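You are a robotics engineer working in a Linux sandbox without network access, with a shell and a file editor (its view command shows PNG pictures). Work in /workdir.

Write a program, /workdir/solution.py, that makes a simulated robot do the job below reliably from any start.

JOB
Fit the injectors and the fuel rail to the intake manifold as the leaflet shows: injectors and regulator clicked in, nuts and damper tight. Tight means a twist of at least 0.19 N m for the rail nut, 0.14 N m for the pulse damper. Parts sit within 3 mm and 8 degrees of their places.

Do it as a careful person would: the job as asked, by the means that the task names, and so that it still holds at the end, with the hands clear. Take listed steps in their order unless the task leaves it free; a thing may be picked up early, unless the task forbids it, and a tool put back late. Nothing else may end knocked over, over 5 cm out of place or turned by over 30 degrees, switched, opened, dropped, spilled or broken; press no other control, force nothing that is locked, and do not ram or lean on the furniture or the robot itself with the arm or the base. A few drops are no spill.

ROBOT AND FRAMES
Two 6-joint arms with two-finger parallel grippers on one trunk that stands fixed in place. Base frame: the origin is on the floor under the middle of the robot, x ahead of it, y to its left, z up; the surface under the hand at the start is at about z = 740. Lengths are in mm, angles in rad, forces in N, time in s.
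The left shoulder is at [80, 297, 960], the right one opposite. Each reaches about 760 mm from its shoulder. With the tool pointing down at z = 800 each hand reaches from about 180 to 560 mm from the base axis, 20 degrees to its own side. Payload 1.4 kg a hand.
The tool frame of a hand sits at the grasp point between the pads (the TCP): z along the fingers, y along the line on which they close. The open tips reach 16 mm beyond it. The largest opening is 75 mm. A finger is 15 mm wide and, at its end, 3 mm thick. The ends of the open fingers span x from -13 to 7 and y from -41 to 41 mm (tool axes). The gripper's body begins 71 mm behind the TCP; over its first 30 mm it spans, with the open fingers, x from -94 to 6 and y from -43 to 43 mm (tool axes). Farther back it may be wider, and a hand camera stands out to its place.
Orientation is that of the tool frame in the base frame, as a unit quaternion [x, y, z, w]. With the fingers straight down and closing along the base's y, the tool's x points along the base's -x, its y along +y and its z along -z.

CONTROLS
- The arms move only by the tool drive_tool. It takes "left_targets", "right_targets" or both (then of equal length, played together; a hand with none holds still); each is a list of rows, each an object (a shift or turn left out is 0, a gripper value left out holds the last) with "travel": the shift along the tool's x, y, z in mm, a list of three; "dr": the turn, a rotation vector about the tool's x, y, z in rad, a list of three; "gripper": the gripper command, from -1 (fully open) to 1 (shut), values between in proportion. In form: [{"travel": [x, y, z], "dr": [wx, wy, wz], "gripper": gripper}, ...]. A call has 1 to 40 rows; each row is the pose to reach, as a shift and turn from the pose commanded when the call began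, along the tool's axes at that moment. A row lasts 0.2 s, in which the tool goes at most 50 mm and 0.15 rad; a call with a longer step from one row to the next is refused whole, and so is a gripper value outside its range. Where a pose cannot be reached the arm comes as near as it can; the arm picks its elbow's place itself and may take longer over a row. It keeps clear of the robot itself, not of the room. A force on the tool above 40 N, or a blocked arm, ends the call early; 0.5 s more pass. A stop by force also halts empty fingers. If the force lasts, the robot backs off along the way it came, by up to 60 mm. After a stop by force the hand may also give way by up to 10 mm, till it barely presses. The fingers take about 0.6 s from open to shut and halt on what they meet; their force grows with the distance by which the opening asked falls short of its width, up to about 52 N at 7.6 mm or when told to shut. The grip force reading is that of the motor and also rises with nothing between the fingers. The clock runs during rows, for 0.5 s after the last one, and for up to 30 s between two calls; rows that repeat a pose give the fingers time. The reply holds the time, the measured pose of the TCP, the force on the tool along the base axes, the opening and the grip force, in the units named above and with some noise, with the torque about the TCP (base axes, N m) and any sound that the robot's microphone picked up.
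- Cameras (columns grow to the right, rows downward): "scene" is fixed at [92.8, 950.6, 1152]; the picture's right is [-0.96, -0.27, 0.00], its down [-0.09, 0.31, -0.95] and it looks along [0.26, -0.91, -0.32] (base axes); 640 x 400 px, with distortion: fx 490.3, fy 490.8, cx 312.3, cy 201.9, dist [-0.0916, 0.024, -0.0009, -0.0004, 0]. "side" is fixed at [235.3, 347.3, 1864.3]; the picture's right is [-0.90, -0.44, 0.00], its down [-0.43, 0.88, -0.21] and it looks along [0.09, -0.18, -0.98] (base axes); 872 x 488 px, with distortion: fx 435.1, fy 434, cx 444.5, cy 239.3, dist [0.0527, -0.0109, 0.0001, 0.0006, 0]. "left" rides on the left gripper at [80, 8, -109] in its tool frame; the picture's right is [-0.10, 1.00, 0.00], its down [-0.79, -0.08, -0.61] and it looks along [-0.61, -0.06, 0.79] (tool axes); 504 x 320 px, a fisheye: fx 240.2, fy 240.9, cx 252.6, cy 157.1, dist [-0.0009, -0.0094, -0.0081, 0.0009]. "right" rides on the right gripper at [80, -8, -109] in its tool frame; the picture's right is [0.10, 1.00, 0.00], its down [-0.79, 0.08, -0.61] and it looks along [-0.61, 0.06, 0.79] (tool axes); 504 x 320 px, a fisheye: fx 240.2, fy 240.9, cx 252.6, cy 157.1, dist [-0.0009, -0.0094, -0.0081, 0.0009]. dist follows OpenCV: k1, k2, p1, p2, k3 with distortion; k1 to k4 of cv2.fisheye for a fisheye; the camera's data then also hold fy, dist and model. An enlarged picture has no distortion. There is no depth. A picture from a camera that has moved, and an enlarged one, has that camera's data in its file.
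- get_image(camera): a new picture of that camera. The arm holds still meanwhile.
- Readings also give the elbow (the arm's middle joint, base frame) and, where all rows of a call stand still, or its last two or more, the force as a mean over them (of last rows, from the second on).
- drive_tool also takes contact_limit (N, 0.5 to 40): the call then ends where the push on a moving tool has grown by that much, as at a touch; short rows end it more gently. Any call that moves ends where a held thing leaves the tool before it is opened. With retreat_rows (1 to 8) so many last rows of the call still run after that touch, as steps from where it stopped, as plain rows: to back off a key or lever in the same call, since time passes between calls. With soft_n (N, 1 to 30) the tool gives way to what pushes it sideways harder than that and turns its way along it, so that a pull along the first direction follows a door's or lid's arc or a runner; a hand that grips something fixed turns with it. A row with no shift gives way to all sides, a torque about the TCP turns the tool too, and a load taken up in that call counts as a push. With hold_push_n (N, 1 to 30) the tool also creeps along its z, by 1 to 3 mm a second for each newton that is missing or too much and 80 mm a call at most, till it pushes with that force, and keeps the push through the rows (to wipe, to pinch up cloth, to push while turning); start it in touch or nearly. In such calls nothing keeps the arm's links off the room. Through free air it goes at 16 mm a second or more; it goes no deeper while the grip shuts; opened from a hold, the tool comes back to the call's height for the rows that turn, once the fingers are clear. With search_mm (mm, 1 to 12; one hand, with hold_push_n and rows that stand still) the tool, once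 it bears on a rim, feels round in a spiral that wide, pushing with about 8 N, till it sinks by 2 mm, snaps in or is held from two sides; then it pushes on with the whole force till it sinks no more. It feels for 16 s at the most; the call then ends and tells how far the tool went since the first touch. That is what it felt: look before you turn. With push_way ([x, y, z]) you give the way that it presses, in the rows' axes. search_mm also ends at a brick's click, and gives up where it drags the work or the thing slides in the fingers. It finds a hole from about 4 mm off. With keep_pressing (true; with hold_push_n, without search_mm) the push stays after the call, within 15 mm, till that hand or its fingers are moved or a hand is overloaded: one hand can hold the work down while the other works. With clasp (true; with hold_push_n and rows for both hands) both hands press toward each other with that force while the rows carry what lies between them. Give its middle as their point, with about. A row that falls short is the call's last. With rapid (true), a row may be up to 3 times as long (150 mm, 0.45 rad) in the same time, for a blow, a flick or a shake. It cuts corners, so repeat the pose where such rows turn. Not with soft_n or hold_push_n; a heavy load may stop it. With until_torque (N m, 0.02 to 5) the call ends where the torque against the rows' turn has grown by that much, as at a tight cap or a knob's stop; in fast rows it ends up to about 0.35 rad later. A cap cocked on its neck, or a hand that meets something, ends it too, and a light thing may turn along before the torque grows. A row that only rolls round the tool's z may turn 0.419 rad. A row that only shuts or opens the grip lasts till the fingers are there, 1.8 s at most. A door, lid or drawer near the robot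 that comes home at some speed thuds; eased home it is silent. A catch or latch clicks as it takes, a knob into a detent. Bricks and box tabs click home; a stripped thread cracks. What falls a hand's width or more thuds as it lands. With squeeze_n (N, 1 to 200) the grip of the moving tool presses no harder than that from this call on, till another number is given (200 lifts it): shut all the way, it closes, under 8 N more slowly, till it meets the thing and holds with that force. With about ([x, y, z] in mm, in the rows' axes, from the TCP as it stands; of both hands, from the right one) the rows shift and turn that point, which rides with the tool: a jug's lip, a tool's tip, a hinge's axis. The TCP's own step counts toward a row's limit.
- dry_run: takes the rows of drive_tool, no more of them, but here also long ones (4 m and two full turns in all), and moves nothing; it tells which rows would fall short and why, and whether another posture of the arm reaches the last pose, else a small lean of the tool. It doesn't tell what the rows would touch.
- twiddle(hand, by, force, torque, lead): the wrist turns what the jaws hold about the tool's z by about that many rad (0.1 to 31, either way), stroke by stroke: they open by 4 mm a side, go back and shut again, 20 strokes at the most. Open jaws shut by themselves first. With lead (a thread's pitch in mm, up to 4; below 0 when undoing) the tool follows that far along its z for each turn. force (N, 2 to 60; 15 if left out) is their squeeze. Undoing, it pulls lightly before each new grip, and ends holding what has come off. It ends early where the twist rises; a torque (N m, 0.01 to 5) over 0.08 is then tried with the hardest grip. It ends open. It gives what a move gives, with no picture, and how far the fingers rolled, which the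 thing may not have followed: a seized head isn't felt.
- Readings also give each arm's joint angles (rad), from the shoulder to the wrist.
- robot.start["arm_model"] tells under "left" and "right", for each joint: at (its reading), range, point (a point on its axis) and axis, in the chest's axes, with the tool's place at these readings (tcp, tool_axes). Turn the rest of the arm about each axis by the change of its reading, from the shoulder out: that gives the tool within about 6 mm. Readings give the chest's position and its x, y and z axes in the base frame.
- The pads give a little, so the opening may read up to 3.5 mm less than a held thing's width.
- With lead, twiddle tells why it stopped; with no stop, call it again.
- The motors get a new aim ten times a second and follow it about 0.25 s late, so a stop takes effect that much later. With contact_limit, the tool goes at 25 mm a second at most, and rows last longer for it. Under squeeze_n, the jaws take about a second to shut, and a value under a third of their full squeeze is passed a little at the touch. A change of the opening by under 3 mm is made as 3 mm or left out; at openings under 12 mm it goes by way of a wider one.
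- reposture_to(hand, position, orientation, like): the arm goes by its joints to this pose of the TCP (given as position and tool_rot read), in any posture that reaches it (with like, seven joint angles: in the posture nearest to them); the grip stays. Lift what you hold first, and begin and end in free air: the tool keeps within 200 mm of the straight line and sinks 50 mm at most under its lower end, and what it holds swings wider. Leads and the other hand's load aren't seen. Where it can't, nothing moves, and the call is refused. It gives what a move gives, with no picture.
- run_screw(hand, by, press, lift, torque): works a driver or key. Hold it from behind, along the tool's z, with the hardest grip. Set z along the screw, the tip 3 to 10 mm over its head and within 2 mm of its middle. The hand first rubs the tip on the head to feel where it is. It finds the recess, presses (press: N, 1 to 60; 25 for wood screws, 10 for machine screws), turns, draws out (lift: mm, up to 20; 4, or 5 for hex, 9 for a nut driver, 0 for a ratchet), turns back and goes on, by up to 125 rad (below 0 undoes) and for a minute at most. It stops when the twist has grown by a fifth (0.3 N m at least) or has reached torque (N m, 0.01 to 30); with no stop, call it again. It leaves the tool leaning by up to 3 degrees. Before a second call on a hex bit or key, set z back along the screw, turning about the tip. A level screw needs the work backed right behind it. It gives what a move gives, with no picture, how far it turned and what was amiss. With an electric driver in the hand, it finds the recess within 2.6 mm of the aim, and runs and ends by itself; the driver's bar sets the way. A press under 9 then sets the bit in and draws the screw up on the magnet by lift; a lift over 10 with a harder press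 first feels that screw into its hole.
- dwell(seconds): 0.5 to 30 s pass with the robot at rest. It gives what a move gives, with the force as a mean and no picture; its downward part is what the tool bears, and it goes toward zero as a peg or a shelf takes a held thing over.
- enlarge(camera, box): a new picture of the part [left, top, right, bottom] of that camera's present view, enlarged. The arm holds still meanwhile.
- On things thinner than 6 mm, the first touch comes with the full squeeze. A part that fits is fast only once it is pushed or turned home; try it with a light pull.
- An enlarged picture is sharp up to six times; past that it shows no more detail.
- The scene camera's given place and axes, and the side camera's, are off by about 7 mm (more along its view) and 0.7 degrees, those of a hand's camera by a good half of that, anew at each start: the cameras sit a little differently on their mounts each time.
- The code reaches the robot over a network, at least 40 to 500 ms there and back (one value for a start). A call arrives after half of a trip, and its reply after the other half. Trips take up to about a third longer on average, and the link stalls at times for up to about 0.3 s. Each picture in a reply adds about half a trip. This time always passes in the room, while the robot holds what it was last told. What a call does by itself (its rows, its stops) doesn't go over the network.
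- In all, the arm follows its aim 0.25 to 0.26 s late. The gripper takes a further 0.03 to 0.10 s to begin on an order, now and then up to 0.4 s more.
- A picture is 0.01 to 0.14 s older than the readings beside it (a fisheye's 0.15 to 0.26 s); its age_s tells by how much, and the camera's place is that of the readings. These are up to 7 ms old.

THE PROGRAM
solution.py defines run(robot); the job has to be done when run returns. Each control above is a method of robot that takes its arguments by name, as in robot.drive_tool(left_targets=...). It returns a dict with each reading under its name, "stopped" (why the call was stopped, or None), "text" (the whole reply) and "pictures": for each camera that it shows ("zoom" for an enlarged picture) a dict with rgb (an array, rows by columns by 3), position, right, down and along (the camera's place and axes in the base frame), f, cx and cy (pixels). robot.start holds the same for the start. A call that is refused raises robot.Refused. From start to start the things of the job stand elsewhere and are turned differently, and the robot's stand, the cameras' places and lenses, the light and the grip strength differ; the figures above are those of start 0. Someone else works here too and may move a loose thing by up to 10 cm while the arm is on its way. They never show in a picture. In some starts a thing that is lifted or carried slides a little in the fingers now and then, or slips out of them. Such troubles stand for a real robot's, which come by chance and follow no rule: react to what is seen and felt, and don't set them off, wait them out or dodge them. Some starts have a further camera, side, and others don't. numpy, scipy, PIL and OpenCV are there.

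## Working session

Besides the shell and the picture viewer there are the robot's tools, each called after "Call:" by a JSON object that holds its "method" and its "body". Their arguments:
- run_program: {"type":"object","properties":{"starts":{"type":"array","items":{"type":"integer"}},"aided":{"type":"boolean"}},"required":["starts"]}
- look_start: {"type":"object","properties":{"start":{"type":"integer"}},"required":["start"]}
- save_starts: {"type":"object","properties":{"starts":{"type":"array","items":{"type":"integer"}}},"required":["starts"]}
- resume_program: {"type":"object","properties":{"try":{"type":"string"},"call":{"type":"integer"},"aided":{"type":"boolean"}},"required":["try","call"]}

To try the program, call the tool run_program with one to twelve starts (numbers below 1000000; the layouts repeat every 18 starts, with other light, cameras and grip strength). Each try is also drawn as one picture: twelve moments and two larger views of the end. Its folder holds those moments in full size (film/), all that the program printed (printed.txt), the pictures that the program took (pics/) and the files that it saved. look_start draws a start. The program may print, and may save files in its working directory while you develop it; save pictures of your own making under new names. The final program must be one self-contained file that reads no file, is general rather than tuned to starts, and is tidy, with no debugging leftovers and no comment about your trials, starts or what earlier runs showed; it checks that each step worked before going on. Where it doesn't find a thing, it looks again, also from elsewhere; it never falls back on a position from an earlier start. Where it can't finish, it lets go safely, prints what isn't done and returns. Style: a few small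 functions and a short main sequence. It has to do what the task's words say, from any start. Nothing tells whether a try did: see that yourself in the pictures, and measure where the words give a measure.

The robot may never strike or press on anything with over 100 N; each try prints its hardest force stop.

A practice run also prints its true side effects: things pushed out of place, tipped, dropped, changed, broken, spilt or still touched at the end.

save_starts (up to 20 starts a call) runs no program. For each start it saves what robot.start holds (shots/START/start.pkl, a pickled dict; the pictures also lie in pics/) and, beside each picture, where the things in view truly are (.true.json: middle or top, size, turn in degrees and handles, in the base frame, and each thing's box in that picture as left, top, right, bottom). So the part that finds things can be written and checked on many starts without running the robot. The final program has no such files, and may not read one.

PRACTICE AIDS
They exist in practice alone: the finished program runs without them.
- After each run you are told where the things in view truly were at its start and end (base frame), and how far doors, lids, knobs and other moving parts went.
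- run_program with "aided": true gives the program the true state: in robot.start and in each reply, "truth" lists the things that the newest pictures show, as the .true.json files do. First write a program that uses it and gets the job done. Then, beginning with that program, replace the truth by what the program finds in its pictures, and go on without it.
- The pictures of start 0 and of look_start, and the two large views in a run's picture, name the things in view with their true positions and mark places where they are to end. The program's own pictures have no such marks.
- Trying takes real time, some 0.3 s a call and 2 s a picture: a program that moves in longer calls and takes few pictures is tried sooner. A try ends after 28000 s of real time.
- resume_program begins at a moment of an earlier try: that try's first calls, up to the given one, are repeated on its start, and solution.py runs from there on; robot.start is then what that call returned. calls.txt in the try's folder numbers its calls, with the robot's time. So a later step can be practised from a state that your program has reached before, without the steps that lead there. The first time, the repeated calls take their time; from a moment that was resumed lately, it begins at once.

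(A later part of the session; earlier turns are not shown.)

```bash
cd /workdir; cat src/g_find.py src/h_survey.py
```

```text
# ---------------------------------------------------------------- finding loose things

# Each colour's ranges of hue, saturation and brightness, measured from the manifold's grey.
COLOURS = {"green": (135, 161, 0.33, 9, -9, 9), "red": (-8, 20, 0.4, 9, -9, 9), "orange": (25, 44, 0.48, 9, -9, 9),
           "wood": (43, 72, 0.2, 0.75, -9, 9), "gold": (63, 110, 0.5, 1.3, -9, 9), "yellow": (70, 95, 1.1, 9, -9, 9),
           "black": (-180, 180, 0, 0.35, -9, -0.9), "silver": (-180, 180, 0, 0.25, -0.35, 9),
           "white": (-180, 180, 0, 0.15, 0.05, 9)}
BASES = (MANIFOLD, SEAL_BOARD, FITTINGS_BOARD, RAIL_REST)


@functools.lru_cache(maxsize=64)
def open_pixels(view):
    """Which pixels the hand does not cover."""
    mask, (shape, local) = np.ones(view.rgb.shape[:2], np.float32), view.hand[0]
    for solid in shape:
        cv2.fillConvexPoly(mask, cv2.convexHull(view.pixels(apply(local, solid.corners)).astype(np.int32)), 0)
    return mask


@functools.lru_cache(maxsize=64)
def coloured(view, colour):
    r, g, b = np.moveaxis(view.smooth - view.arm.grey, -1, 0)
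    values = np.degrees(np.arctan2(g - b, r - g)), np.hypot(g - b, r - g), (r + g + b) / 3
    ranges = np.reshape(COLOURS[colour], (3, 2))
    return open_pixels(view) * np.all([(v >= low) & (v <= high) for v, (low, high) in zip(values, ranges)], axis=0)


def in_sight(view, points):
    pixels = view.project(points)
    return view.inside(pixels, 2) & (sample(open_pixels(view), pixels[None])[0] > 0.5)


def first_hit(things, starts, rays):
    """Where rays that run downward meet the table or what stands on it as a base."""
    heights = np.arange(TABLE + 75, TABLE - 0.5, -1.0)
    points = starts[..., None, :] + rays[..., None, :] * ((heights - starts[..., 2:]) / rays[..., 2:])[..., None]
    hit = points[..., 2] <= TABLE
    for thing in things:
        if thing.kind in BASES:
            hit |= (thing.shape.distance(apply(inverse(thing.at), points.reshape(-1, 3)), 1) <= 0).reshape(hit.shape)
    return points[np.arange(len(points)), hit.argmax(-1)]


def ground(things, points):
    return first_hit(things, np.reshape(points, (-1, 3)), -Z)[:, 2]


def spots(view, kind, count=6):
    """The likeliest places of a thing of this kind, by its colour, that no known thing explains."""
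    things, eye = view.arm.things, view.at[:3, 3]
    middle = view.rays(view.size * [0.5, 0.2 if view.model == "fisheye" else 0.5])[0]
    size = view.focal[0] * min(kind.paint.std(0).max() * 0.7, 30) * max(-middle[2], 0.3) / (eye[2] - TABLE)
    share = cv2.GaussianBlur(coloured(view, kind.colour), (0, 0), size)
    tops = (share == ndimage.maximum_filter(share, int(3 * size) + 3)) & (share > 0.08)
    pixels = np.argwhere(tops)[np.argsort(-share[tops])][:80, ::-1]
    rays = view.rays(np.vstack([view.centre, pixels]))[1:]
    rays = rays[view.inside(pixels, 2) & (rays[:, 2] < -0.3)]
    hits = first_hit(things, eye, rays)
    places = hits + rays * apply(kind.rests[0], kind.paint)[:, 2].mean() / rays[:, 2:]
    free = (np.abs(apply(inverse(things[0].at), places)[:, :2] - [100, 0]) < [340, 650]).all(1)
    for thing in things:
        local = [apply(inverse(thing.at), points) for points in (places, hits)]
        if thing.kind.colour == kind.colour or (thing.kind is MANIFOLD and kind.colour == "silver"):
            free &= ~thing.shape.hides(local[1], apply(inverse(thing.at), eye)) & (thing.shape.distance(local[1], 10) > 3)
        if thing.kind not in BASES:
            free &= thing.shape.distance(local[0], 10) > 2
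    return places[free][:count]


def grain_of(kind):
    return float(np.clip(kind.shape.reach / 24, 0.9, 6))


def scan(view, kind, place, rests, yaws=(-np.pi, np.pi)):
    """Guesses (score, pose) of how a thing of the kind rests with its coloured part near a place."""
    grain, scale = grain_of(kind), view.focal[0] / norm(place - view.at[:3, 3])
    edges = edge_maps(view, round(max(grain * scale * 0.8, 1) * 2) / 2)
    colour = cv2.GaussianBlur(coloured(view, kind.colour), (0, 0), max(grain * scale * 0.5, 0.7))
    shifts, painted = grid(*[np.arange(-10, 11) * grain] * 2), []
    level = np.median(ground(view.arm.things, place + grid([-4, 0, 4], [-4, 0, 4], [0])))

    def pixels(points):
        here = view.project(points)
        return here + np.tensordot(shifts, [view.project(points + axis) - here for axis in (X, Y)], 1)

    for rest in rests:
        twins = max(1, sum(rest[2, :3] @ twin[:3, :3] @ rest[2, :3] > 0.999 for twin in kind.twins))
        step = 2.5 * grain / kind.shape.reach if twins < 12 else 7
        for yaw in np.arange(yaws[0], min(yaws[1], yaws[0] + 2 * np.pi / twins), step):
            at = upright(Z * level, yaw) @ rest
            at = shifted(at, (place - apply(at, kind.paint).mean(0)) * [1, 1, 0])
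            painted.append((sample(colour, pixels(apply(at, kind.paint))).mean(1), at))
    enough, guesses = 0.7 * max(shares.max() for shares, _ in painted), []
    for shares, at in painted:
        if shares.max() >= enough:
            outline = Outline(view, kind.shape, inverse(view.at) @ at, step=2.2 * grain)
            scores = edge_scores(view, edges, outline, pixels(apply(at, outline.points))) + 0.15 * shares
            guesses.append((scores.max(), shifted(at, np.r_[shifts[scores.argmax()], 0])))
    return apart(guesses, 8 * grain)


def refine(views, thing, spread, spans, axes=None, play=1.5):
    """Fits a thing's pose, which is in doubt by a spread along and about some axes. Returns its quality and pose.

    Pictures taken from elsewhere than the first may each be off by some play.
    """
    shape, at, middle = thing.shape, thing.at, thing.middle
    axes = pose(middle) if axes is None else axes
    screens = [screens_for(view, thing) for view in views]
    apart_from_first = [norm(view.at[:3, 3] - views[0].at[:3, 3]) > 5 for view in views]

    def moved(x):
        return nudged(axes, x[:6]) @ inverse(axes) @ at

    def placed(x):
        offsets = iter(x[6:].reshape(-1, 3))
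        return [(view, shape, inverse(view.at) @ shifted(moved(x), next(offsets) if off else 0), hiding)
                for view, off, hiding in zip(views, apart_from_first, screens)]

    numbers, _, outlines = fit(placed, np.r_[spread, [play] * 3 * sum(apart_from_first)], spans)
    return sureness(outlines) * min(1, 0.5 + tint(views, thing, moved(numbers))), moved(numbers)


def tint(views, thing, at):
    """The share of a thing's coloured part that shows its colour."""
    points, shares = apply(at, thing.kind.paint), []
    for view in views:
        seen = in_sight(view, points)
        for other in view.arm.things:
            if other is not thing:
                seen &= ~other.shape.hides(*[apply(inverse(other.at), p) for p in (points, view.at[:3, 3])])
        shares += list(sample(coloured(view, thing.kind.colour), view.project(points)[None])[0][seen])
    return sum(shares) / (len(shares) + 3)


def identify(views, kind, guesses, known=(0, None)):
    """The best quality and pose that a thing of the kind has, of some guesses and one that is known."""
    grain, slack = grain_of(kind), 0.25 if kind in (INJECTOR, REGULATOR) else 0.06 if kind is RAIL else 0.012
    spread, found = [3 * grain, 3 * grain, 2 + 20 * slack, slack, slack, 0.2], [known]
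    for _, at in guesses:
        points = apply(at, kind.skin)
        best = sorted(views, key=lambda view: -in_sight(view, points).mean() / norm(view.at[:3, 3] - at[:3, 3]))[:4]
        found.append(refine(best, Thing(kind, at), spread, [3 * grain, 1.8 * grain, 0.7 * grain]))
    return max(found, key=lambda pair: pair[0])


def find_large(views, kind):
    """The best quality and pose of a large thing, from whole pictures."""
    seeds = [(view, place) for view in views for place in spots(view, kind, 2)]
    ring = kind.shape.reach * 0.8 * spun(12)[:, :3, 0]
    seeds.sort(key=lambda seed: seed[0].rays(seed[0].project(seed[1]))[0, 2] - in_sight(seed[0], seed[1] + ring).mean())
    chosen = []
    for view, place in seeds:
        if sum(norm(place - other) < 100 for _, other in chosen) < 2:
            chosen.append((view, place))
    return identify(views, kind, [guess for view, place in chosen[:6] for guess in scan(view, kind, place, kind.rests)[:2]])


def find_leaflet(views, manifold):
    places = apply(manifold.at, grid([280, 380], [-180, -60, 60, 180], [140]))
    best = sorted(views, key=lambda view: -in_sight(view, places - [70, 0, 130]).sum())[:2]
    guesses = [guess for view in best for place in places for guess in scan(view, LEAFLET, place, LEAFLET.rests, (-0.5, 0.5))]
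    return identify(views, LEAFLET, apart(guesses, 40)[:6])


# ---------------------------------------------------------------- the bench and what is on it

SEEN = 0.5
PARTS = {SEAL: 4, INJECTOR: 4, SPACER: 2, NUT: 2, REGULATOR: 1, DAMPER: 1, RAIL: 1, DRIVER: 1}
PINS = {SEAL: (SEAL_BOARD, [(-85, 48), (-61, 16), (-85, -16), (-61, -48)]),
        SPACER: (FITTINGS_BOARD, [(-75, 45.5), (-75, -4.5)]), NUT: (FITTINGS_BOARD, [(-15, 45.5), (-15, -4.5)]),
        DAMPER: (FITTINGS_BOARD, [(-45, -47)]), DRIVER: (FITTINGS_BOARD, [(69.5, -42)])}
LEANING = {INJECTOR: [lying(10 + 35 * abs(slope) - 40 * slope, slope, roll)
                      for slope in (-0.7, -0.35, 0, 0.35, 0.7) for roll in np.arange(8) * np.pi / 4],
           REGULATOR: [lying(20 - 20 * slope, slope, roll) for slope in (-0.8, 0.3) for roll in np.arange(8) * np.pi / 4]}


class Bench:
    """The two arms, the things that are known, and the latest wide pictures."""

    def __init__(self, robot):
        self.manifold = Thing(MANIFOLD, pose([480, -10, TABLE]))
        self.things, self.views = [self.manifold], []
        self.arms = [Arm(robot, side, self.things) for side in ("left", "right")]
        self.arms[0].other, self.arms[1].other = self.arms[::-1]

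    def all(self, kind):
        return [thing for thing in self.things if thing.kind is kind]

    def nearest_arms(self, point):
        return sorted(self.arms, key=lambda arm: norm(arm.shoulder[:3, 3] - point))


@contextlib.contextmanager
def keeping_high(arm):
    """Keeps the arm over the height of whatever may lie on the table."""
    unknown = Thing(Kind("unknown", Box([200, -600, 0], [900, 900, 140])), pose(Z * TABLE))
    arm.things.append(unknown)
    try:
        yield unknown
    finally:
        arm.things.remove(unknown)


def view_from_above(arm, point, distance, slope, tried=()):
    with keeping_high(arm) as unknown:
        return go_and_see(arm, point, distance, slope, tried, unknown)


def first_look(arm, manifold, anchor):
    """Finds the manifold. The anchor arm says where it stands; the other learns where it is itself."""
    for out, across, tilt in ((370, 110, 0.15), (400, 180, 0.3), (330, 60, 0.1)):
        with keeping_high(arm):
            move(arm, pose([out, across * arm.sign, 1040], turn(-Z * 0.35 * arm.sign) @ DOWN @ turn(-Y * tilt)))
        arm.rest()
        view = arm.picture()
        sure, camera, doubt = first_sight(view, manifold, 150 if anchor else 70)
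        if sure > SEEN:
            off = (apply(view.at @ inverse(camera), manifold.middle) - manifold.middle) * [anchor, anchor, 0]
            manifold.rest = shifted(manifold.rest, off)
            arm.doubt[:2, :2] += np.eye(2) * (30 if anchor else 10) ** 2
            return arm.learn(shifted(camera, off), doubt)
    raise Trouble("the manifold is not to be seen")


def calibrate(arm, manifold, anchor):
    """Learns the arm's errors and its camera's grey from the manifold. Returns the pictures."""
    first_look(arm, manifold, anchor)
    point, views = apply(manifold.at, [20, 60 * arm.sign, 40]), []
    for slope in (0.8, 1.3, 0.6):
        if view_from_above(arm, point, 300, slope, [view.at[:3, 3] for view in views] + [arm.at[:3, 3]]):
            whole, *enlarged = pictures(arm, [point], 260)
            measure([whole, *enlarged])
            views.append(whole)
    casting = apply(manifold.at, np.r_[grid([-10, 10], range(-150, 150, 10), [37]), grid([100, 112], range(-150, 140, 10), [66])])
    arm.grey = np.median(np.vstack([sample(view.smooth, view.project(casting)[None])[0][in_sight(view, casting)]
                                    for view in views]), 0)
    if anchor:
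        off = np.r_[-arm.error[:2], 0]
        arm.error[:2], manifold.rest = 0, shifted(manifold.rest, off)
        arm.set_read(arm.read)
        for view in views:
            view.at = shifted(view.at, off)
    return views


def sweep(arm, slope=1.3):
    """Wide pictures of the arm's half of the table."""
    views = []
    for x, y in ((340, 120), (340, 380), (540, 430), (720, 400), (620, 200)):
        if view_from_above(arm, np.array([x, y * arm.sign, TABLE + 10]), 350, slope):
            arm.rest()
            views.append(arm.picture())
    return views


def survey(bench):
    """Calibrates the arms and finds the large things, then the small ones."""
    for arm in bench.arms:
        with keeping_high(arm):
            park(arm)
        fit_mount(arm)
    for arm in bench.arms:
        bench.views += calibrate(arm, bench.manifold, arm is bench.arms[0]) + sweep(arm)
        with keeping_high(arm):
            park(arm)
    for kind, enough in ((SEAL_BOARD, 0.4), (FITTINGS_BOARD, 0.4), (RAIL, 0.45), (RAIL_REST, 0.55), (LEAFLET, 0.4)):
        quality, at = find_leaflet(bench.views, bench.manifold) if kind is LEAFLET else find_large(bench.views, kind)
        if quality > enough:
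            bench.things.append(Thing(kind, at))
    for kind in (DRIVER, SPACER, NUT, DAMPER, REGULATOR, SEAL, INJECTOR):
        search(bench, kind, likely_places(bench, kind, bench.views))


def likely_places(bench, kind, views):
    """Where a thing of the kind may be: on its board's pins, or where its colour shows."""
    board_kind, pins = PINS.get(kind, (None, []))
    places = [apply(board.at, [way * x, way * y, BOARD_TOP + kind.paint[:, 2].mean()]) for board in bench.all(board_kind)
              for way in np.sign(board.at[0, 0]) * np.array([1, -1]) for x, y in pins]
    seen = np.vstack([spots(view, kind) for view in views])
    while len(seen) and len(places) < 2 * len(pins) + 8:
        near = norm(seen[:, None] - seen, axis=-1) < 25
        crowd = near[near.sum(1).argmax()]
        places.append(np.median(seen[crowd], 0))
        seen = seen[~crowd]
    return places


def search(bench, kind, places):
    """Looks closely at the places till all things of the kind are known."""
    for place in places:
        if len(bench.all(kind)) >= PARTS[kind]:
            return
        if all(thing.shape.distance(apply(inverse(thing.at), [place]))[0] > 6 for thing in bench.all(kind)):
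            quality, at = inspect(bench, kind, place)
            if quality > SEEN and all(norm(apply(at, kind.shape.middle) - thing.middle) > 10 for thing in bench.all(kind)):
                bench.things.append(Thing(kind, at))


def close_view(bench, place, size, tried):
    """An enlarged picture of a place, from where an arm is if that will do, else from a new side."""
    around = place + grid([-15, 15], [-15, 15], [5])
    for arm in bench.nearest_arms(place):
        camera = arm.at @ arm.mount
        local = apply(inverse(camera), around)
        near = norm(local, axis=1).max() < 280 and (unit(local)[:, 2] > 0.85).all()
        if tried or not near or fingers(round(arm.gap)).hides(apply(arm.mount, local), arm.mount[:3, 3]).any():
            park(arm.other)
            if not go_and_see(arm, place, 200, 1.15, tried):
                continue
            arm.rest()
        return arm.picture(place, size)


def recognise(views, kind, place, before):
    """The best quality and pose of a thing of the kind near a place, given the best one so far."""
    best = identify(views, kind, scan(views[0], kind, place, kind.rests)[:3] + ([before] if before[0] else []))
    for spot in spots(views[0], kind, 3):
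        if best[0] < SEEN and 6 < norm(spot - place) < 45:
            best = identify(views, kind, scan(views[0], kind, spot, kind.rests)[:2], best)
    if kind in LEANING and len(views) > 1 and 0.25 < best[0] < 0.56:
        heading = np.arctan2(best[1][1, 2], best[1][0, 2])
        for yaw in (heading, heading + np.pi):
            guesses = scan(views[0], kind, apply(best[1], kind.paint).mean(0), LEANING[kind], (yaw - 0.45, yaw + 0.45))
            best = identify(views, kind, guesses[:3], best)
    return best


def inspect(bench, kind, place):
    """The best quality and pose of a thing of the kind at a place. What can lean is seen from two sides."""
    views, best = [], (0, None)
    while len(views) < 3:
        view = close_view(bench, place, 2 * kind.shape.reach + 60, [view.at[:3, 3] for view in views])
        if view is None:
            break
        views.insert(0, view)
        best = recognise(views, kind, place, best)
        if best[0] < 0.25 or best[0] > SEEN and (kind not in LEANING or len(views) > 1):
            break
        place = apply(best[1], kind.paint).mean(0)
    return best
```

```bash
cd /workdir; cat src/i_plan.py src/j_handle.py src/k_screw.py src/l_job.py
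```

```text
# ---------------------------------------------------------------- choosing grips

BACK, SLACK, LIFT = 40.0, 14.0, 30.0
PASSING, NEVER = 4.0, np.inf


@functools.lru_cache(maxsize=None)
def hand_shape(width):
    """The hand with its fingers anywhere between gripping a width and standing open round it."""
    return Shape(*fingers(width), *fingers(width + SLACK / 2)[:4], *fingers(width + SLACK), *HAND_BODY)


@functools.lru_cache(maxsize=None)
def grasps(kind):
    """The tool's poses, in a thing's frame, in which the fingers can grip it, and the widths that they grip."""
    tilts = np.arange(-10, 11) * 0.3 if kind.sides > 1 else np.arange(-1, 10) * 0.15
    tools, widths = [], []
    for (height, width), side, tilt in itertools.product(kind.stations, spun(kind.sides), tilts):
        tool = kind.spine @ side @ pose(Z * height, DOWN @ turn(-Y * tilt)) @ pose(-PINCH)
        if hand_shape(width).distance(apply(inverse(tool), kind.skin), 1).min() > -0.4:
            tools.append(tool)
            widths.append(width)
    return np.array(tools), np.array(widths, float)


def strain(arm, *stages):
    """What it costs the arm to take the tool through some poses, of which there may be many alternatives."""
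    ease = np.min([leeway(arm.angles(tools)) for tools in stages], 0)
    return np.where(ease > 0.05, 0.12 / np.maximum(ease, 0.05), NEVER)


def effort(arm, thing, tools, widths, lift):
    """What it costs to grip or let go of a resting thing, for each of many poses of the tool."""
    stages = [tools, tools @ pose(-Z * BACK), shifted(tools, Z * lift)]
    cost, widths = strain(arm, *stages), np.broadcast_to(widths, tools.shape[:-2])
    solids, room = obstacles(arm, thing, False), np.full(cost.shape, 25.0)
    for width in np.unique(widths):
        for stage, gap in zip([tools] + stages, np.round([width, width + SLACK, width + SLACK, width])):
            live = (cost < NEVER) & (widths == width) & (room > -1)
            if live.any():
                room[live] = np.minimum(room[live], room_for(arm, arm.angles(stage[live]), gap, solids))
    lean = np.arccos(np.clip(-tools[..., 2, 2], -1, 1))
    return np.where(room > -1, cost + 5 / (np.maximum(room, -1) + 2) + lean ** 2, NEVER)


@functools.lru_cache(maxsize=None)
def meeting_poses():
    """Poses in the air between the arms, in which a thing's middle may change hands."""
    chance = np.random.default_rng(0)
    return pose(chance.uniform([300, -70, 930], [480, 70, 1080], (1200, 3)), Rotation.random(1200, chance).as_matrix())


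def meeting_strain(arm, tools):
    """The strain of an arm that meets the other one; it keeps high and to its own side."""
    rear = apply(tools, [[-43, 0, -195], [90, 0, -120]])
    fine = (rear[..., 2].min(-1) > TABLE + 200) & (rear[..., 0, 1] * arm.sign > 40)
    cost = np.full(fine.shape, NEVER)
    cost[fine] = strain(arm, tools[fine], tools[fine] @ pose(-Z * BACK))
    return cost


def handovers(arm, kind, grasp, width):
    """For each grasp of the other arm, the cost of taking over a thing that is held so, and the thing's pose."""
    tools, widths = grasps(kind)
    places = meeting_poses() @ pose(-kind.shape.middle)
    giving = meeting_strain(arm, places @ grasp)
    best = np.argsort(giving)[:150]
    costs = giving[best, None] + meeting_strain(arm.other, places[best, None] @ tools)
    cost = costs.min(0) + PASSING
    for taken in np.unique(widths):
        live = (cost < NEVER) & (widths == taken)
        for gap in (taken, taken + SLACK):
            hand, needs = hand_points(gap)
            if live.any():
                room = clearance(apply(tools[live], hand), needs, [(hand_shape(width), grasp)], floor=-np.inf)
                cost[live] += np.where(room > 2, 4 / np.maximum(room, 2), NEVER)
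            live &= cost < NEVER
    return cost, places[best[costs.argmin(0)]]


def free_spots(bench, thing):
    """Places before the manifold, or on it, where a small thing can stand for the other arm to take."""
    points = apply(bench.manifold.at, grid(range(-150, 1, 15), range(-176, 177, 22), [400]))
    ring = (thing.shape.high[0] + 3) * spun(8)[:, :3, 0]
    levels = ground(bench.things, points[:, None] + ring).reshape(len(points), -1)
    points[:, 2] = levels.max(1)
    others = [(other.shape, other.at) for other in bench.things if other is not thing]
    room = clearance(points[:, None] + grid([0], [0], [30, 60]), 0.0, others, 30)
    cost = np.abs(points[:, 1]) / 50 + points[:, 0] / 100 - room / 4
    return pose([points[i] for i in np.argsort(cost) if np.ptp(levels[i]) < 1 and room[i] > 20][:6])


class Plan:
    """The cheapest ways to bring a thing to one of some seats: at once, or by way of the other hand.

    A thing that is to be screwed on needs a grip that can turn it by a sweep.
    """

    def __init__(self, bench, thing, seats, lift, sweep=0.0):
        self.bench, self.thing, self.kind, self.lift, self.sweep = bench, thing, thing.kind, lift, sweep
        self.seats = (seats[:, None] @ (spun(24) if len(self.kind.twins) == 6 else self.kind.twins)).reshape(-1, 4, 4)
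        self.tools, self.widths = grasps(self.kind)
        self.finish = {arm: self.finishing(arm, self.tools, self.widths).min(0) for arm in bench.arms}
        self.value = dict(self.finish)
        for arm in bench.arms:
            for i in np.argsort(self.finish[arm])[:3]:
                if self.kind.sides > 1 and self.finish[arm][i] < NEVER:
                    further = self.finish[arm][i] + handovers(arm, self.kind, self.tools[i], self.widths[i])[0]
                    self.value[arm.other] = np.minimum(self.value[arm.other], further)

    def finishing(self, arm, tools, widths):
        """For each seat and grasp, the cost of fitting the thing."""
        turnings = [turned(np.eye(4), -Z * a, np.zeros(3)) for a in np.unique([0, self.sweep])]
        return np.max([effort(arm, self.thing, (self.seats @ t)[:, None] @ tools, widths, self.lift) for t in turnings], 0)

    def stands(self):
        """Poses in which the thing can be set down, and for each arm the cost of going on from there."""
        stands = (free_spots(self.bench, self.thing)[:, None] @ self.kind.twins)
        tools = stands[:, :, None] @ self.tools
        return stands, {arm: (effort(arm, self.thing, tools, self.widths, LIFT) + self.finish[arm]).min((1, 2))
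                        for arm in self.bench.arms}

    def passing(self, arm, grasp, width):
        """The cheapest way to give the thing to the other arm: its cost, the thing's pose and that arm's grasp."""
        if self.kind.sides > 1:
            cost, places = handovers(arm, self.kind, grasp, width)
            i = (cost + self.value[arm.other]).argmin()
            return cost[i] + self.value[arm.other][i], places[i], i
        stands, onward = self.stands
        cost = effort(arm, self.thing, stands @ grasp, width, LIFT) + onward[arm.other][:, None] + PASSING
        return cost.min(), stands.reshape(-1, 4, 4)[cost.argmin()], None

    def pick(self, thing):
        """The cheapest way to take up a thing: its cost, the arm, the grasp and its width."""
        tools, options, best = self.kind.twins[:, None] @ self.tools, [], (NEVER, None, None, None)
        for arm in self.bench.arms:
            cost = effort(arm, thing, thing.at @ tools, self.widths, LIFT)
            options += [(cost[twin, i], arm, twin, i) for i, twin in enumerate(cost.argmin(0)) if cost[twin, i] < NEVER]
        least = {arm: PASSING + self.value[arm.other].min() for arm in self.bench.arms}
        options.sort(key=lambda option: option[0] + min(self.finish[option[1]][option[3]], least[option[1]]))
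        for count, (cost, arm, twin, i) in enumerate(options):
            onward = self.finish[arm][i]
            if least[arm] < min(onward, best[0] - cost) and (count < 12 or best[0] == NEVER):
                onward = min(onward, self.passing(arm, self.tools[i], self.widths[i])[0])
            if cost + onward < best[0]:
                best = cost + onward, arm, tools[twin, i], self.widths[i]
        return best


# ---------------------------------------------------------------- taking and carrying

def pictures_of(arm, thing):
    arm.rest()
    if thing.kind is RAIL:
        return [arm.picture(), arm.picture(thing.middle, 150)]
    return [arm.picture(thing.middle, 2 * thing.shape.reach + 35)]


def look(arm, thing, doubt):
    """Measures a thing that the hand is about to grip, and which is in doubt by so many mm."""
    views, kind, before = pictures_of(arm, thing), thing.kind, thing.at
    slack = 0.05 if thing.arm or kind in LEANING else 0.012
    quality, at = refine(views, thing, [doubt] * 3 + [slack, slack, 0.06], [2 * doubt, doubt, 1.2])
    if quality < SEEN + 0.05:
        for shift in grid([-1, 1], [-1, 1], [0]) * doubt * 1.5:
            thing.put(shifted(before, shift))
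            quality, at = max((quality, at), refine(views, thing, [doubt] * 3 + [0.08] * 3, [3 * doubt, doubt, 1.2]),
                              key=lambda found: found[0])
    thing.put(at if quality > SEEN - 0.1 else before)
    if quality <= SEEN - 0.1:
        raise Lost(thing)


def grip(arm, thing, grasp, width):
    """Shuts the fingers on a thing, looking at it on the way in."""
    arm.jaws(width + SLACK)
    move(arm, thing.at @ grasp @ pose(-Z * BACK))
    for doubt, back in ((4, 14), (1.5, 0)):
        look(arm, thing, doubt)
        arm.slide(thing.at @ grasp @ pose(-Z * back), 0.5, 0.8)
    arm.jaws(0, thing.kind.squeeze)
    if not -5 < arm.gap - width < 3:
        let_go(arm, width)
        raise Trouble(f"the {arm.side} hand did not get the {thing.kind.name}")


def take(arm, thing, grasp, width):
    thing.arm, thing.hold, arm.load, arm.width = arm, inverse(grasp), thing, width


def ease_off(arm):
    arm.push(1)
    arm.drive([arm.angles(shifted(arm.at, Z * 1.5))] * 2)


def let_go(arm, width):
    """Opens the fingers and draws the hand back."""
    if arm.load and arm.load.arm is arm:
        arm.load.rest, arm.load.arm = arm.load.at, None
    arm.load = None
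    arm.jaws(width + SLACK)
    arm.slide(arm.at @ pose(-Z * BACK), 0.6)


def check_hold(arm):
    """Measures how the thing sits in the fingers. From this one side, its distance is hard to tell."""
    thing = arm.load
    axes, spread = play_of(thing)
    quality, at = refine(pictures_of(arm, thing), thing, np.multiply(spread, [0.3, 0.3, 0.3, 1, 1, 1]), [5, 2.5, 1], thing.at @ axes)
    thing.hold = inverse(arm.at) @ at
    return quality


def pick_up(arm, thing, grasp, width):
    park(arm.other)
    grip(arm, thing, grasp, width)
    take(arm, thing, grasp, width)
    arm.slide(shifted(arm.at, Z * LIFT), 0.4)
    check_hold(arm)


def hand_over(arm, place, grasp, width):
    thing = arm.load
    move(arm, place @ inverse(thing.hold))
    check_hold(arm)
    grip(arm.other, thing, grasp, width)
    take(arm.other, thing, grasp, width)
    let_go(arm, arm.width)
    park(arm)
    check_hold(arm.other)


def feet(kind, at):
    """The lowest points on a thing's upright axes."""
    points = PORTS if kind is RAIL else np.zeros((1, 3))
    return apply(at, points + Z * kind.shape.high[2] * (at[2, 2] < 0))


def marks_on(thing, at):
    """The points of a thing that are to be looked at closely, and how wide."""
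    return apply(at, STUDS + Z * 20 if thing.kind is RAIL else [thing.shape.middle]), min(2 * thing.shape.reach + 50, 190)


def line_up(arm, seat, entry, within, host):
    """Brings the held thing to just over the height at which it enters its seat on a host, seen by both hands' cameras.

    Returns the seat as it has been measured, and the arms that see it.
    """
    thing, kind, spot = arm.load, arm.load.kind, apply(inverse(host.at), seat[:3, 3])
    (marks, size), height = marks_on(thing, shifted(seat, Z * entry)), 18 if kind is RAIL else 10
    park(arm.other)
    move(arm, shifted(seat, Z * (entry + height)) @ inverse(thing.hold))
    middle = np.mean([*feet(kind, seat) + Z * entry, *marks], 0)
    eyes = [arm, arm.other][:1 + go_and_see(arm.other, middle, 260, 0.55, [(arm.at @ arm.mount)[:3, 3]], thing)]
    for count in range(7):
        expected = feet(kind, thing.at)
        if measure([view for one in eyes for view in pictures(one, marks, size)], thing) < 0.38:
            raise Lost(thing)
        seat = pose(apply(host.at, spot), seat[:3, :3])
        off = feet(kind, thing.at) - feet(kind, seat)
        if height < 8 and norm(off[:, :2], axis=1).max() < within + 0.1 * count and np.ptp(off[:, 2]) < 3:
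            break
        height = np.clip(1.5 + norm(feet(kind, thing.at) - expected, axis=1).max(), 2.5, height)
        arm.slide(shifted(seat, Z * (entry + height)) @ inverse(thing.hold), 0.5, 0.5)
    return seat, eyes


def set_down(arm, place):
    line_up(arm, place, 0, 2, arm.things[0])
    park(arm.other)
    arm.push(4, 2)
    ease_off(arm)
    let_go(arm, arm.width)


def fetch(bench, things, seats, entry, sweep=0.0):
    """Gets one of the things into a hand that can fit it to one of the seats. Returns that arm and seat."""
    plan = Plan(bench, things[0], seats, entry + 20, sweep)
    for _ in range(7):
        arm = next((thing.arm for thing in things if thing.arm), None)
        if arm is None:
            (cost, arm, grasp, width), thing = min(((plan.pick(thing), thing) for thing in things), key=lambda way: way[0][0])
            if cost == NEVER:
                break
            plan.thing, things = thing, [thing]
            pick_up(arm, thing, grasp, width)
        grasp = inverse(arm.load.hold)
        costs = plan.finishing(arm, grasp[None], arm.width)[:, 0]
        onward, place, taking = plan.passing(arm, grasp, arm.width) if costs.min() > PASSING else (NEVER, None, None)
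        if costs.min() < onward:
            return arm, plan.seats[costs.argmin()]
        if onward == NEVER:
            break
        if taking is None:
            set_down(arm, place)
        else:
            hand_over(arm, place, plan.tools[taking], plan.widths[taking])
    raise Trouble(f"there is no way to bring the {plan.kind.name} to its place")


# ---------------------------------------------------------------- screwing

LEAD, SIXTH = 1.25 / (2 * np.pi), np.pi / 3
ON_THREAD = [0.3, 0.3, 1.5, 0.02, 0.02, 0.1]


def best_strokes(arm, thing):
    """The grasp in which the hand can turn farthest round a thing, and the yaws at which such a stroke begins and ends."""
    tools, yaws = grasps(thing.kind)[0], -np.arange(36) * SIXTH / 4
    q = arm.angles(pose(thing.at[:3, 3] - 4 * Z, turns(Z, yaws))[:, None] @ tools)
    ease = leeway(q)
    fine = ease > 0.07
    fine[fine] = room_for(arm, q[fine], arm.width + SLACK, obstacles(arm, thing)) > 0
    for steps in (12, 8, 4):
        runs = np.lib.stride_tricks.sliding_window_view(np.where(fine, ease, 0), steps + 1, axis=0).min(-1)
        if runs.any():
            first, grasp = np.unravel_index(np.where(runs > 0, np.minimum(runs, 0.25) + tools[:, 2, 2] * -0.5, -9).argmax(), runs.shape)
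            return tools[grasp], yaws[first], yaws[first + steps]
    raise Trouble(f"there is no room to turn the {thing.kind.name}")


def swing(arm, thing, grasp, by, pace, sink=0.0, **options):
    """Turns the hand clockwise round a thing's upright axis; tells whether it was stopped."""
    yaw, shares = yaw_of(arm.at @ inverse(grasp)), np.linspace(0, 1, int(abs(by) / pace) + 2)[1:]
    places = pose(thing.at[:3, 3] - np.outer(shares, Z * sink), turns(Z, yaw - by * shares))
    return arm.drive(arm.angles(places @ grasp), **options)


def tighten(arm, thing, grasp, torque, room):
    """Turns on in small steps, by some room at most; tells whether the twist has reached the torque."""
    gap, twists = arm.gap, []
    for _ in range(int(room / 0.04)):
        arm.drive(arm.angles(turned(arm.at, -Z * 0.04, thing.at[:3, 3])[None].repeat(3, 0)))
        twists.append(arm.moment[2])
        if twists[-1] > torque or arm.gap > gap + 1:
            break
    return max(twists, default=0) > torque


def screw_down(arm, thing, seat, torque):
    """Screws a thing that stands on its thread down, stroke by stroke, till it is tight."""
    grasp, first, last = best_strokes(arm, thing)
    idle, unseen_turn, width = [0.05], np.inf, arm.width
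    for count in range(70):
        start = first - (first - yaw_of(thing.at) + 0.1) % SIXTH + 0.1 if thing.kind is NUT else first
        if count:
            back = wrap(start - yaw_of(arm.at @ inverse(grasp)) - 2) + 2
            swing(arm, thing, grasp, -back, 0.25, rapid=True)
        else:
            move(arm, upright(thing.at[:3, 3], start) @ grasp @ pose(-Z * 20))
        if unseen_turn > 8:
            unseen_turn = 0
            measure(pictures(arm, [thing.middle], 70), thing, ON_THREAD)
            thing.rest = upright([*seat[:2, 3], max(thing.at[2, 3], seat[2, 3])], start)
        arm.slide(upright(thing.at[:3, 3], start) @ grasp, 0.5)
        arm.jaws(0)
        near = thing.at[2, 3] - seat[2, 3] < 2
        stopped = swing(arm, thing, grasp, start - last, 0.09 if near else 0.14, 1.5, until_torque=0.6 * torque)
        left = wrap(yaw_of(arm.at @ inverse(grasp)) - last - 2) + 2
        if stopped and tighten(arm, thing, grasp, np.median(idle) + torque + 0.06, min(left + 0.1, 0.8)):
            return
        idle += [] if stopped else [arm.moment[2]]
        gone, unseen_turn = start - last - left, unseen_turn + start - last - left
        height = max(thing.at[2, 3] - LEAD * gone, seat[2, 3])
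        thing.rest = upright([*seat[:2, 3], height], yaw_of(arm.at @ inverse(grasp)))
        arm.jaws(width + SLACK)
    raise Trouble(f"the {thing.kind.name} does not come tight")


# ---------------------------------------------------------------- the job

class Step:
    """A step of the leaflet: a kind of part and its seats on the manifold or the rail.

    The part enters its seat at a height over it and must be within some mm there. It is pushed home
    with a force that makes it snap, or screwed down to a torque, or just set down.
    """

    def __init__(self, kind, host, seats, entry, within, force=0.0, torque=0.0):
        self.kind, self.host, self.seats, self.entry, self.within = kind, host, seats, entry, within
        self.force, self.torque = force, torque

    def open_seats(self, bench):
        host = bench.all(self.host)[0].at
        seats = pose(apply(host, self.seats[:, :3, 3]), self.seats[:, :3, :3])
        taken = [thing.at[:2, 3] for thing in bench.all(self.kind) if thing.fitted]
        return seats[[all(norm(seat[:2, 3] - place) > 10 for place in taken) for seat in seats]]


STEPS = [Step(SEAL, MANIFOLD, pose(PORTS + Z * PORT_FLOOR), 4.5, 0.5),
         Step(INJECTOR, MANIFOLD, pose(PORTS + Z * 36), 19.5, 1.0, force=24),
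         Step(SPACER, MANIFOLD, pose(STUDS + Z * BOSS_TOP), 51, 0.8),
         Step(RAIL, MANIFOLD, pose([Z * 103.3]), 17, 0.8),
         Step(NUT, MANIFOLD, pose(STUDS + Z * 137.5), 10.5, 0.5, torque=0.19),
         Step(REGULATOR, RAIL, upright([SOCKET + Z * 35], -np.pi / 2), 10, 0.7, force=24),
         Step(DAMPER, RAIL, pose([NIPPLE + Z * 37.5]), 9.5, 0.5, torque=0.14)]


def enter(arm, step, seat, host):
    """Lowers the held part into its seat, or onto its thread. Returns the seat and the arms that see it."""
    for attempt in range(4):
        seat, eyes = line_up(arm, seat, step.entry, step.within, host)
        later = np.array([seat, seat]) @ inverse(arm.load.hold) @ pose([0 * Z, -Z * BACK])
        if step.torque or room_for(arm, arm.angles(later), arm.gap, arm_solids(arm.other, arm.other.q, arm.other.gap)).min() < 15:
            park(arm.other)
            eyes = [arm]
        force, depth = (4, step.entry - 1.8) if step.torque else (7, 2.8)
        arm.push(force, (arm.load.at[2, 3] - seat[2, 3] - depth + 3) / force + 1)
        if attempt and rise(arm.load, seat) > depth:
            arm.push(force + 1, search_mm=3)
        if rise(arm.load, seat) < depth:
            return seat, eyes
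        arm.push(1)
        arm.slide(shifted(arm.at, Z * (step.entry + 10 - rise(arm.load, seat))), 0.4)
    raise Trouble(f"the {step.kind.name} does not go into its seat")


def rise(thing, seat):
    return (feet(thing.kind, thing.at) - feet(thing.kind, seat))[:, 2].mean()


def is_seated(eyes, thing, seat):
    """Looks whether a part that has been let go sits in its seat."""
    marks, size = marks_on(thing, thing.at)
    quality = measure([view for arm in eyes for view in pictures(arm, marks, size)], thing,
                      [2, 2, 3, 0.1, 0.1, 0.1] if len(eyes) > 1 else [0.6, 0.6, 3, 0.05, 0.05, 0.05])
    if quality < 0.38:
        raise Lost(thing)
    off = feet(thing.kind, thing.at) - feet(thing.kind, seat)
    turn_off = norm(difference(thing.at, seat)[3:]) if len(thing.kind.twins) == 1 else angle(thing.at[:3, 2], seat[:3, 2])
    return norm(off, axis=1).max() < 2.3 and turn_off < 0.09


def press_flat(arm, thing):
    """Presses with the shut fingertips on the highest point of a ring."""
    rim = apply(thing.at, thing.shape.middle + 8 * spun(24)[:, :3, 0]) + Z * thing.shape.middle[2]
    tips = apply(arm.at, [[-5, 0, 15.5], [7, 0, 15.5]])
    target = shifted(arm.at, rim[rim[:, 2].argmax()] + 3 * Z - [*tips.mean(0)[:2], tips[:, 2].min()])
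    arm.jaws(5)
    arm.slide(target, 0.5, 0.8)
    arm.push(10, 1.5)
    arm.slide(target @ pose(-Z * BACK), 0.6)
    arm.jaws(40)


def fit_part(bench, step):
    """Fetches one part, fits it and checks that it sits."""
    loose = [thing for thing in bench.all(step.kind) if not thing.fitted]
    lifted = Z * (step.entry - 3) * bool(step.torque)
    arm, seat = fetch(bench, loose, shifted(step.open_seats(bench), lifted), step.entry - lifted[2], SIXTH * bool(step.torque))
    thing = arm.load
    seat, eyes = enter(arm, step, shifted(seat, -lifted), bench.all(step.host)[0])
    if step.force and not (arm.push(step.force) or arm.push(30, 1.5)):
        raise Trouble(f"the {step.kind.name} does not click in")
    if step.torque:
        swing(arm, thing, inverse(upright(thing.at[:3, 3], yaw_of(thing.at))) @ arm.at, SIXTH, 0.1,
              hold_push_n=4, push_way=(-arm.at[2, :3]).tolist())
    ease_off(arm)
    let_go(arm, arm.width)
    if step.torque:
        screw_down(arm, thing, seat, step.torque)
        let_go(arm, arm.width)
    for _ in range(3):
        thing.fitted = is_seated(eyes, thing, seat)
        if thing.fitted or step.kind is not SEAL or norm(thing.at[:2, 3] - seat[:2, 3]) > 5:
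            break
        press_flat(arm, thing)
    if not thing.fitted:
        raise Trouble(f"the {step.kind.name} does not sit in its place")
    if step.kind is INJECTOR:
        thing.rest = upright(seat[:3, 3], yaw_of(thing.at))
```

```bash
cd /workdir; cat build.sh res.sh dev/trace.py dev/tail_common.py dev/e6.py dev/ed.py; ls runs/022_start0 runs/022_start0/st
```

```text
#!/bin/bash
cd /workdir
if [ -n "$1" ]; then cat src/*.py dev/tail_common.py "$@" > solution.py; else cat src/*.py > solution.py; fi
python3 -m py_compile solution.py && wc -l solution.py
#!/bin/bash
# res.sh state.pkl tail...
cd /workdir; f=$(ls $1 | tail -1); shift
python3 -c "import base64,sys;print('BLOB=base64.b64decode(%r)'%base64.b64encode(open('$f','rb').read()))" > /tmp/blob.py
./build.sh /tmp/blob.py dev/trace.py "$@"; echo $f
B=[None];VW=[None]
def st(arm,tag=''):
    b=B[0];t=arm.load
    log('   ',tag,arm.side,'tcp',apply(inverse(b.manifold.at),apply(arm.at,PINCH)).round(1),'F',arm.force,'M',arm.moment,'gap',arm.gap,('load '+rel(b,t.at)) if t else '')
def tru(name):
    log('    truth',name,[(t['centre'],t['yaw'],t['tilt']) for t in (B[0].arms[0].robot.truth or []) if t['name']==name])
def _ref(r,views,thing,*a,**k): VW[0]=(r[0],views)
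traced('refine',_ref)
PRE=[None]
def _look(r,arm,thing,doubt):
    log('  look',arm.side,thing.kind.name,f'{VW[0][0]:.2f}','moved',(thing.middle-PRE[0]).round(1),rel(B[0],thing.at));snap(VW[0][1][-1],'look',[thing])
traced('look',_look,lambda arm,thing,d:PRE.__setitem__(0,thing.middle))
def _hold(r,arm):
    d=difference(PRE[0],arm.load.hold)*DEG;log('  hold',arm.side,f'{r:.2f}',d.round(1),'gap',arm.gap);[snap(v,f'hold{i}') for i,v in enumerate(VW[0][1])]
traced('check_hold',_hold,lambda arm:PRE.__setitem__(0,arm.load.hold))
def _m0(views,thing=None,*a): PRE[0]=({v.arm:v.arm.at for v in views},thing and thing.hold,time.time());dump(views,thing)
def _m1(r,views,thing=None,*a):
    log('  measure',f'{r:.2f} {time.time()-PRE[0][2]:.1f}s',*[f'{a.side[0]}{(a.at[:3,3]-t[:3,3]).round(1)}' for a,t in PRE[0][0].items()],*([f'hold{(difference(PRE[0][1],thing.hold)*DEG).round(1)}'] if thing and thing.arm else []),rel(B[0],thing.at) if thing else '')
    [snap(v,f'm{i}') for i,v in enumerate(views) if v.model!='fisheye' or r<.5]
def dump(views,thing):
    os.makedirs('kv',exist_ok=True);save(B[0],'m','kv')
    pickle.dump((thing and B[0].things.index(thing),[dict(side=v.arm.side,rgb=cv2.imencode('.jpg',v.rgb,[cv2.IMWRITE_JPEG_QUALITY,97,cv2.IMWRITE_JPEG_SAMPLING_FACTOR,cv2.IMWRITE_JPEG_SAMPLING_FACTOR_444])[1],d={k:x for k,x in v.__dict__.items() if k not in('rgb','smooth','arm','hand')}) for v in views]),open(f'kv/{Counted.n:04d}_v.pkl','wb'))
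traced('measure',_m1,_m0)
def _gr(arm,thing,g,w):
    g=inverse(thing.kind.spine)@g;log('grip',arm.side,thing.kind.name,f'h{apply(g,PINCH)[2]:.0f} t{np.arccos(-g[2,2]):.2f}',rel(B[0],thing.at))
traced('grip',lambda r,arm,*a:st(arm,'gripped'),_gr)
def still(arm,n=3,**o):
    r=arm.robot.drive_tool(**{arm.side+'_targets':[{}]*n},**o);arm.note(r);return r
def way(arm): return (-arm.at[2,:3]).tolist()
def run(robot):
    robot=Counted(robot);bench=B[0]=restore(robot,BLOB) if 'BLOB' in globals() else Bench(robot)
    try: body(bench)
    except Exception: log(traceback.format_exc());print(traceback.format_exc()[-300:])
    save(bench,'end')
def see(arm,t,size=70):
    measure([v for a in (arm,arm.other) for v in pictures(a,apply(t.at,STUDS+Z*20) if t.kind is RAIL else [t.middle],size)],t)
TN={SEAL:'injector seal',INJECTOR:'fuel injector',SPACER:'rail spacer',RAIL:'fuel rail',NUT:'rail nut',REGULATOR:'pressure regulator',DAMPER:'pulse damper'}
def near(t):
    c=[x for x in (B[0].arms[0].robot.truth or []) if x['name']==TN[t.kind]]
    if not c: return ''
    x=min(c,key=lambda x:norm(x['centre']-t.middle));return f"true {x['centre']} {x['yaw']} {x['tilt']}"
_push=Arm.push
def push_(arm,f,*a,**k):
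    r=_push(arm,f,*a,**k)
    if f>1: st(arm,f'push{f} {k or ""} {r}')
    return r
Arm.push=push_
traced('swing',lambda r,arm,t,g,by,*a,**k:by>0 and log('    swing',f'{by:.2f}',bool(r),apply(inverse(B[0].manifold.at),apply(arm.at,PINCH)).round(1),'F',arm.force,'Mz',arm.moment[2],'gap',arm.gap,f'z {t.at[2,3]-740:.1f}',near(t)))
traced('tighten',lambda r,arm,t,g,tq,room:log('    tighten',r,f'{tq:.2f} {room:.2f}',arm.moment[2],arm.gap,near(t)))
traced('best_strokes',lambda r,*a:log('  strokes',f't{np.arccos(-r[0][2,2]):.2f}',np.round(r[1:],2)))
traced('is_seated',lambda r,e,t,s:log('  seated',r,len(e),near(t)))
traced('fit_part',lambda r,b,s:save(b,s.kind.name))
traced('line_up',lambda r,arm,*a:save(B[0],'lined'))


# ================================================================ DEV ONLY
import pickle, time, traceback, base64, os
np.set_printoptions(suppress=True, precision=2, linewidth=190)
LOG = open("log.txt", "a")
T0 = time.time()
DEG = np.array([1, 1, 1, 57.3, 57.3, 57.3])
class Counted:
    n = 0
    def __init__(self, robot): self.robot, self.start, self.Refused, self.t, self.truth, self.pics = robot, robot.start, robot.Refused, 0, robot.start.get('truth'), 0
    def __getattr__(self, name):
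        def call(**k):
            Counted.n += 1
            r = getattr(self.robot, name)(**k)
            self.t = r.get('time_s', self.t); self.last = r
            if r.get('truth'): self.truth = r['truth']
            txt = r.get('text', '')
            if r.get('stopped') or 'sound' in txt or 'heard' in txt or 'click' in txt or 'thud' in txt or 'crack' in txt:
                log('   !!', name, r.get('stopped'), {a: b for a, b in r.items() if a.startswith('sound')}, [l for l in txt.split('\n') if not l.startswith(('left', 'right', 'chest', 'time'))][:4])
            return r
        return call
def log(*a):
    print(f"[{Counted.n:4d} {time.time()-T0:5.0f}]", *a, file=LOG, flush=True)
def truth(reply, name):
    return [t for t in (reply.get("truth") or []) if t["name"] == name]
KINDS = {k.name: k for k in list(globals().values()) if isinstance(k, Kind)}
def save(bench, tag, where='st'):
    arms = [{k: v for k, v in a.__dict__.items() if k not in ('robot', 'things', 'other', 'load', 'reply', 'whole')} for a in bench.arms]
    lens = [{k: v for k, v in a.whole.__dict__.items() if k in ('model', 'dist', 'focal', 'centre', 'size')} for a in bench.arms]
    things = [dict({k: v for k, v in t.__dict__.items() if k not in ('shape',)}, kind=t.kind.name, arm=t.arm and t.arm.side) for t in bench.things]
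    os.makedirs(where, exist_ok=True)
    pickle.dump((Counted.n, arms, lens, things), open(f'{where}/{Counted.n:04d}_{tag}.pkl', 'wb'))
def restore(robot, blob):
    n, arms, lens, things = pickle.loads(blob); Counted.n = n
    b = Bench.__new__(Bench); b.things, b.views, b.arms = [], [], []
    for d, l in zip(arms, lens):
        a = Arm.__new__(Arm); a.__dict__.update(d); a.robot, a.things, a.load = robot, b.things, None
        if len(a.error)>18: a.wander=a.error[18:];a.error=a.error[:18];a.doubt=a.doubt[:18,:18]
        a.whole = View.__new__(View); a.whole.__dict__.update(l); b.arms.append(a)
    b.arms[0].other, b.arms[1].other = b.arms[::-1]
    for d in things:
        t = Thing(KINDS[d['kind']], d['rest']); t.__dict__.update(d, kind=t.kind, arm=d['arm'] and b.arms[d['arm'] == 'right'])
        if t.arm: t.arm.load = t
        b.things.append(t)
    b.manifold = b.things[0]
    if robot: [a.note(robot.start) for a in b.arms]
    return b
def draw(view, items, col=(0, 255, 255), step=1.0):
    im = view.rgb[..., ::-1].copy()
    for shape, T, screens in items:
        o = Outline(view, shape, inverse(view.at) @ T, screens, step)
        for x, y in o.origin.round().astype(int): im[y, x] = col
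    return im
def snap(view, tag, things=None):
    os.makedirs('ov', exist_ok=True)
    ts = view.arm.things if things is None else things
    im = draw(view, [(t.shape, t.at, screens_for(view, t)) for t in ts] + [(view.hand[0][0], view.at @ view.hand[0][1], [])], step=1.0 if view.model != 'fisheye' else 3)
    cv2.imwrite(f'ov/{Counted.n:04d}_{tag.replace(" ", "_")}.jpg', im, [cv2.IMWRITE_JPEG_QUALITY, 92])
def rel(bench, at):
    d = inverse(bench.manifold.at) @ at
    return f'{d[:3,3].round(1)} z{d[:3,2].round(2)} x{d[:3,0].round(2)}'
def traced(name, after, before=None):
    f = globals()[name]
    def g(*a, **k):
        if before: before(*a, **k)
        r = f(*a, **k); after(r, *a, **k); return r
    globals()[name] = g
def body(b):
    for t in b.all(NUT):
        if t.arm: t.hold=t.hold
    for s in STEPS[4:]:
        while len(s.open_seats(b)): fit_part(b,s)
def sub(p,*pairs):
    p='/workdir/'+p;s=open(p).read()
    for a,b in pairs:
        assert a in s,(p,a)
        s=s.replace(a,b)
    open(p,'w').write(s)
def func(p,name,new):
    import re
    p='/workdir/'+p;s=open(p).read()
    m=re.search(r'^( *)(def|class) '+name+r'\b.*\n(?:(?:\1 +.*)?\n)*',s,re.M);assert m,name
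    tail=len(m.group(0))-len(m.group(0).rstrip('\n'))
    open(p,'w').write(s[:m.start()]+(new.strip('\n')+'\n'*tail if new.strip() else '')+s[m.end():])
runs/022_start0:
calls.txt
film
film.png
kv
log.txt
ov
pics
printed.txt
solution.py
st

runs/022_start0/st:
0877_lined.pkl
0968_nut.pkl
1052_lined.pkl
1179_nut.pkl
1281_lined.pkl
1324_lined.pkl
1328_end.pkl
```

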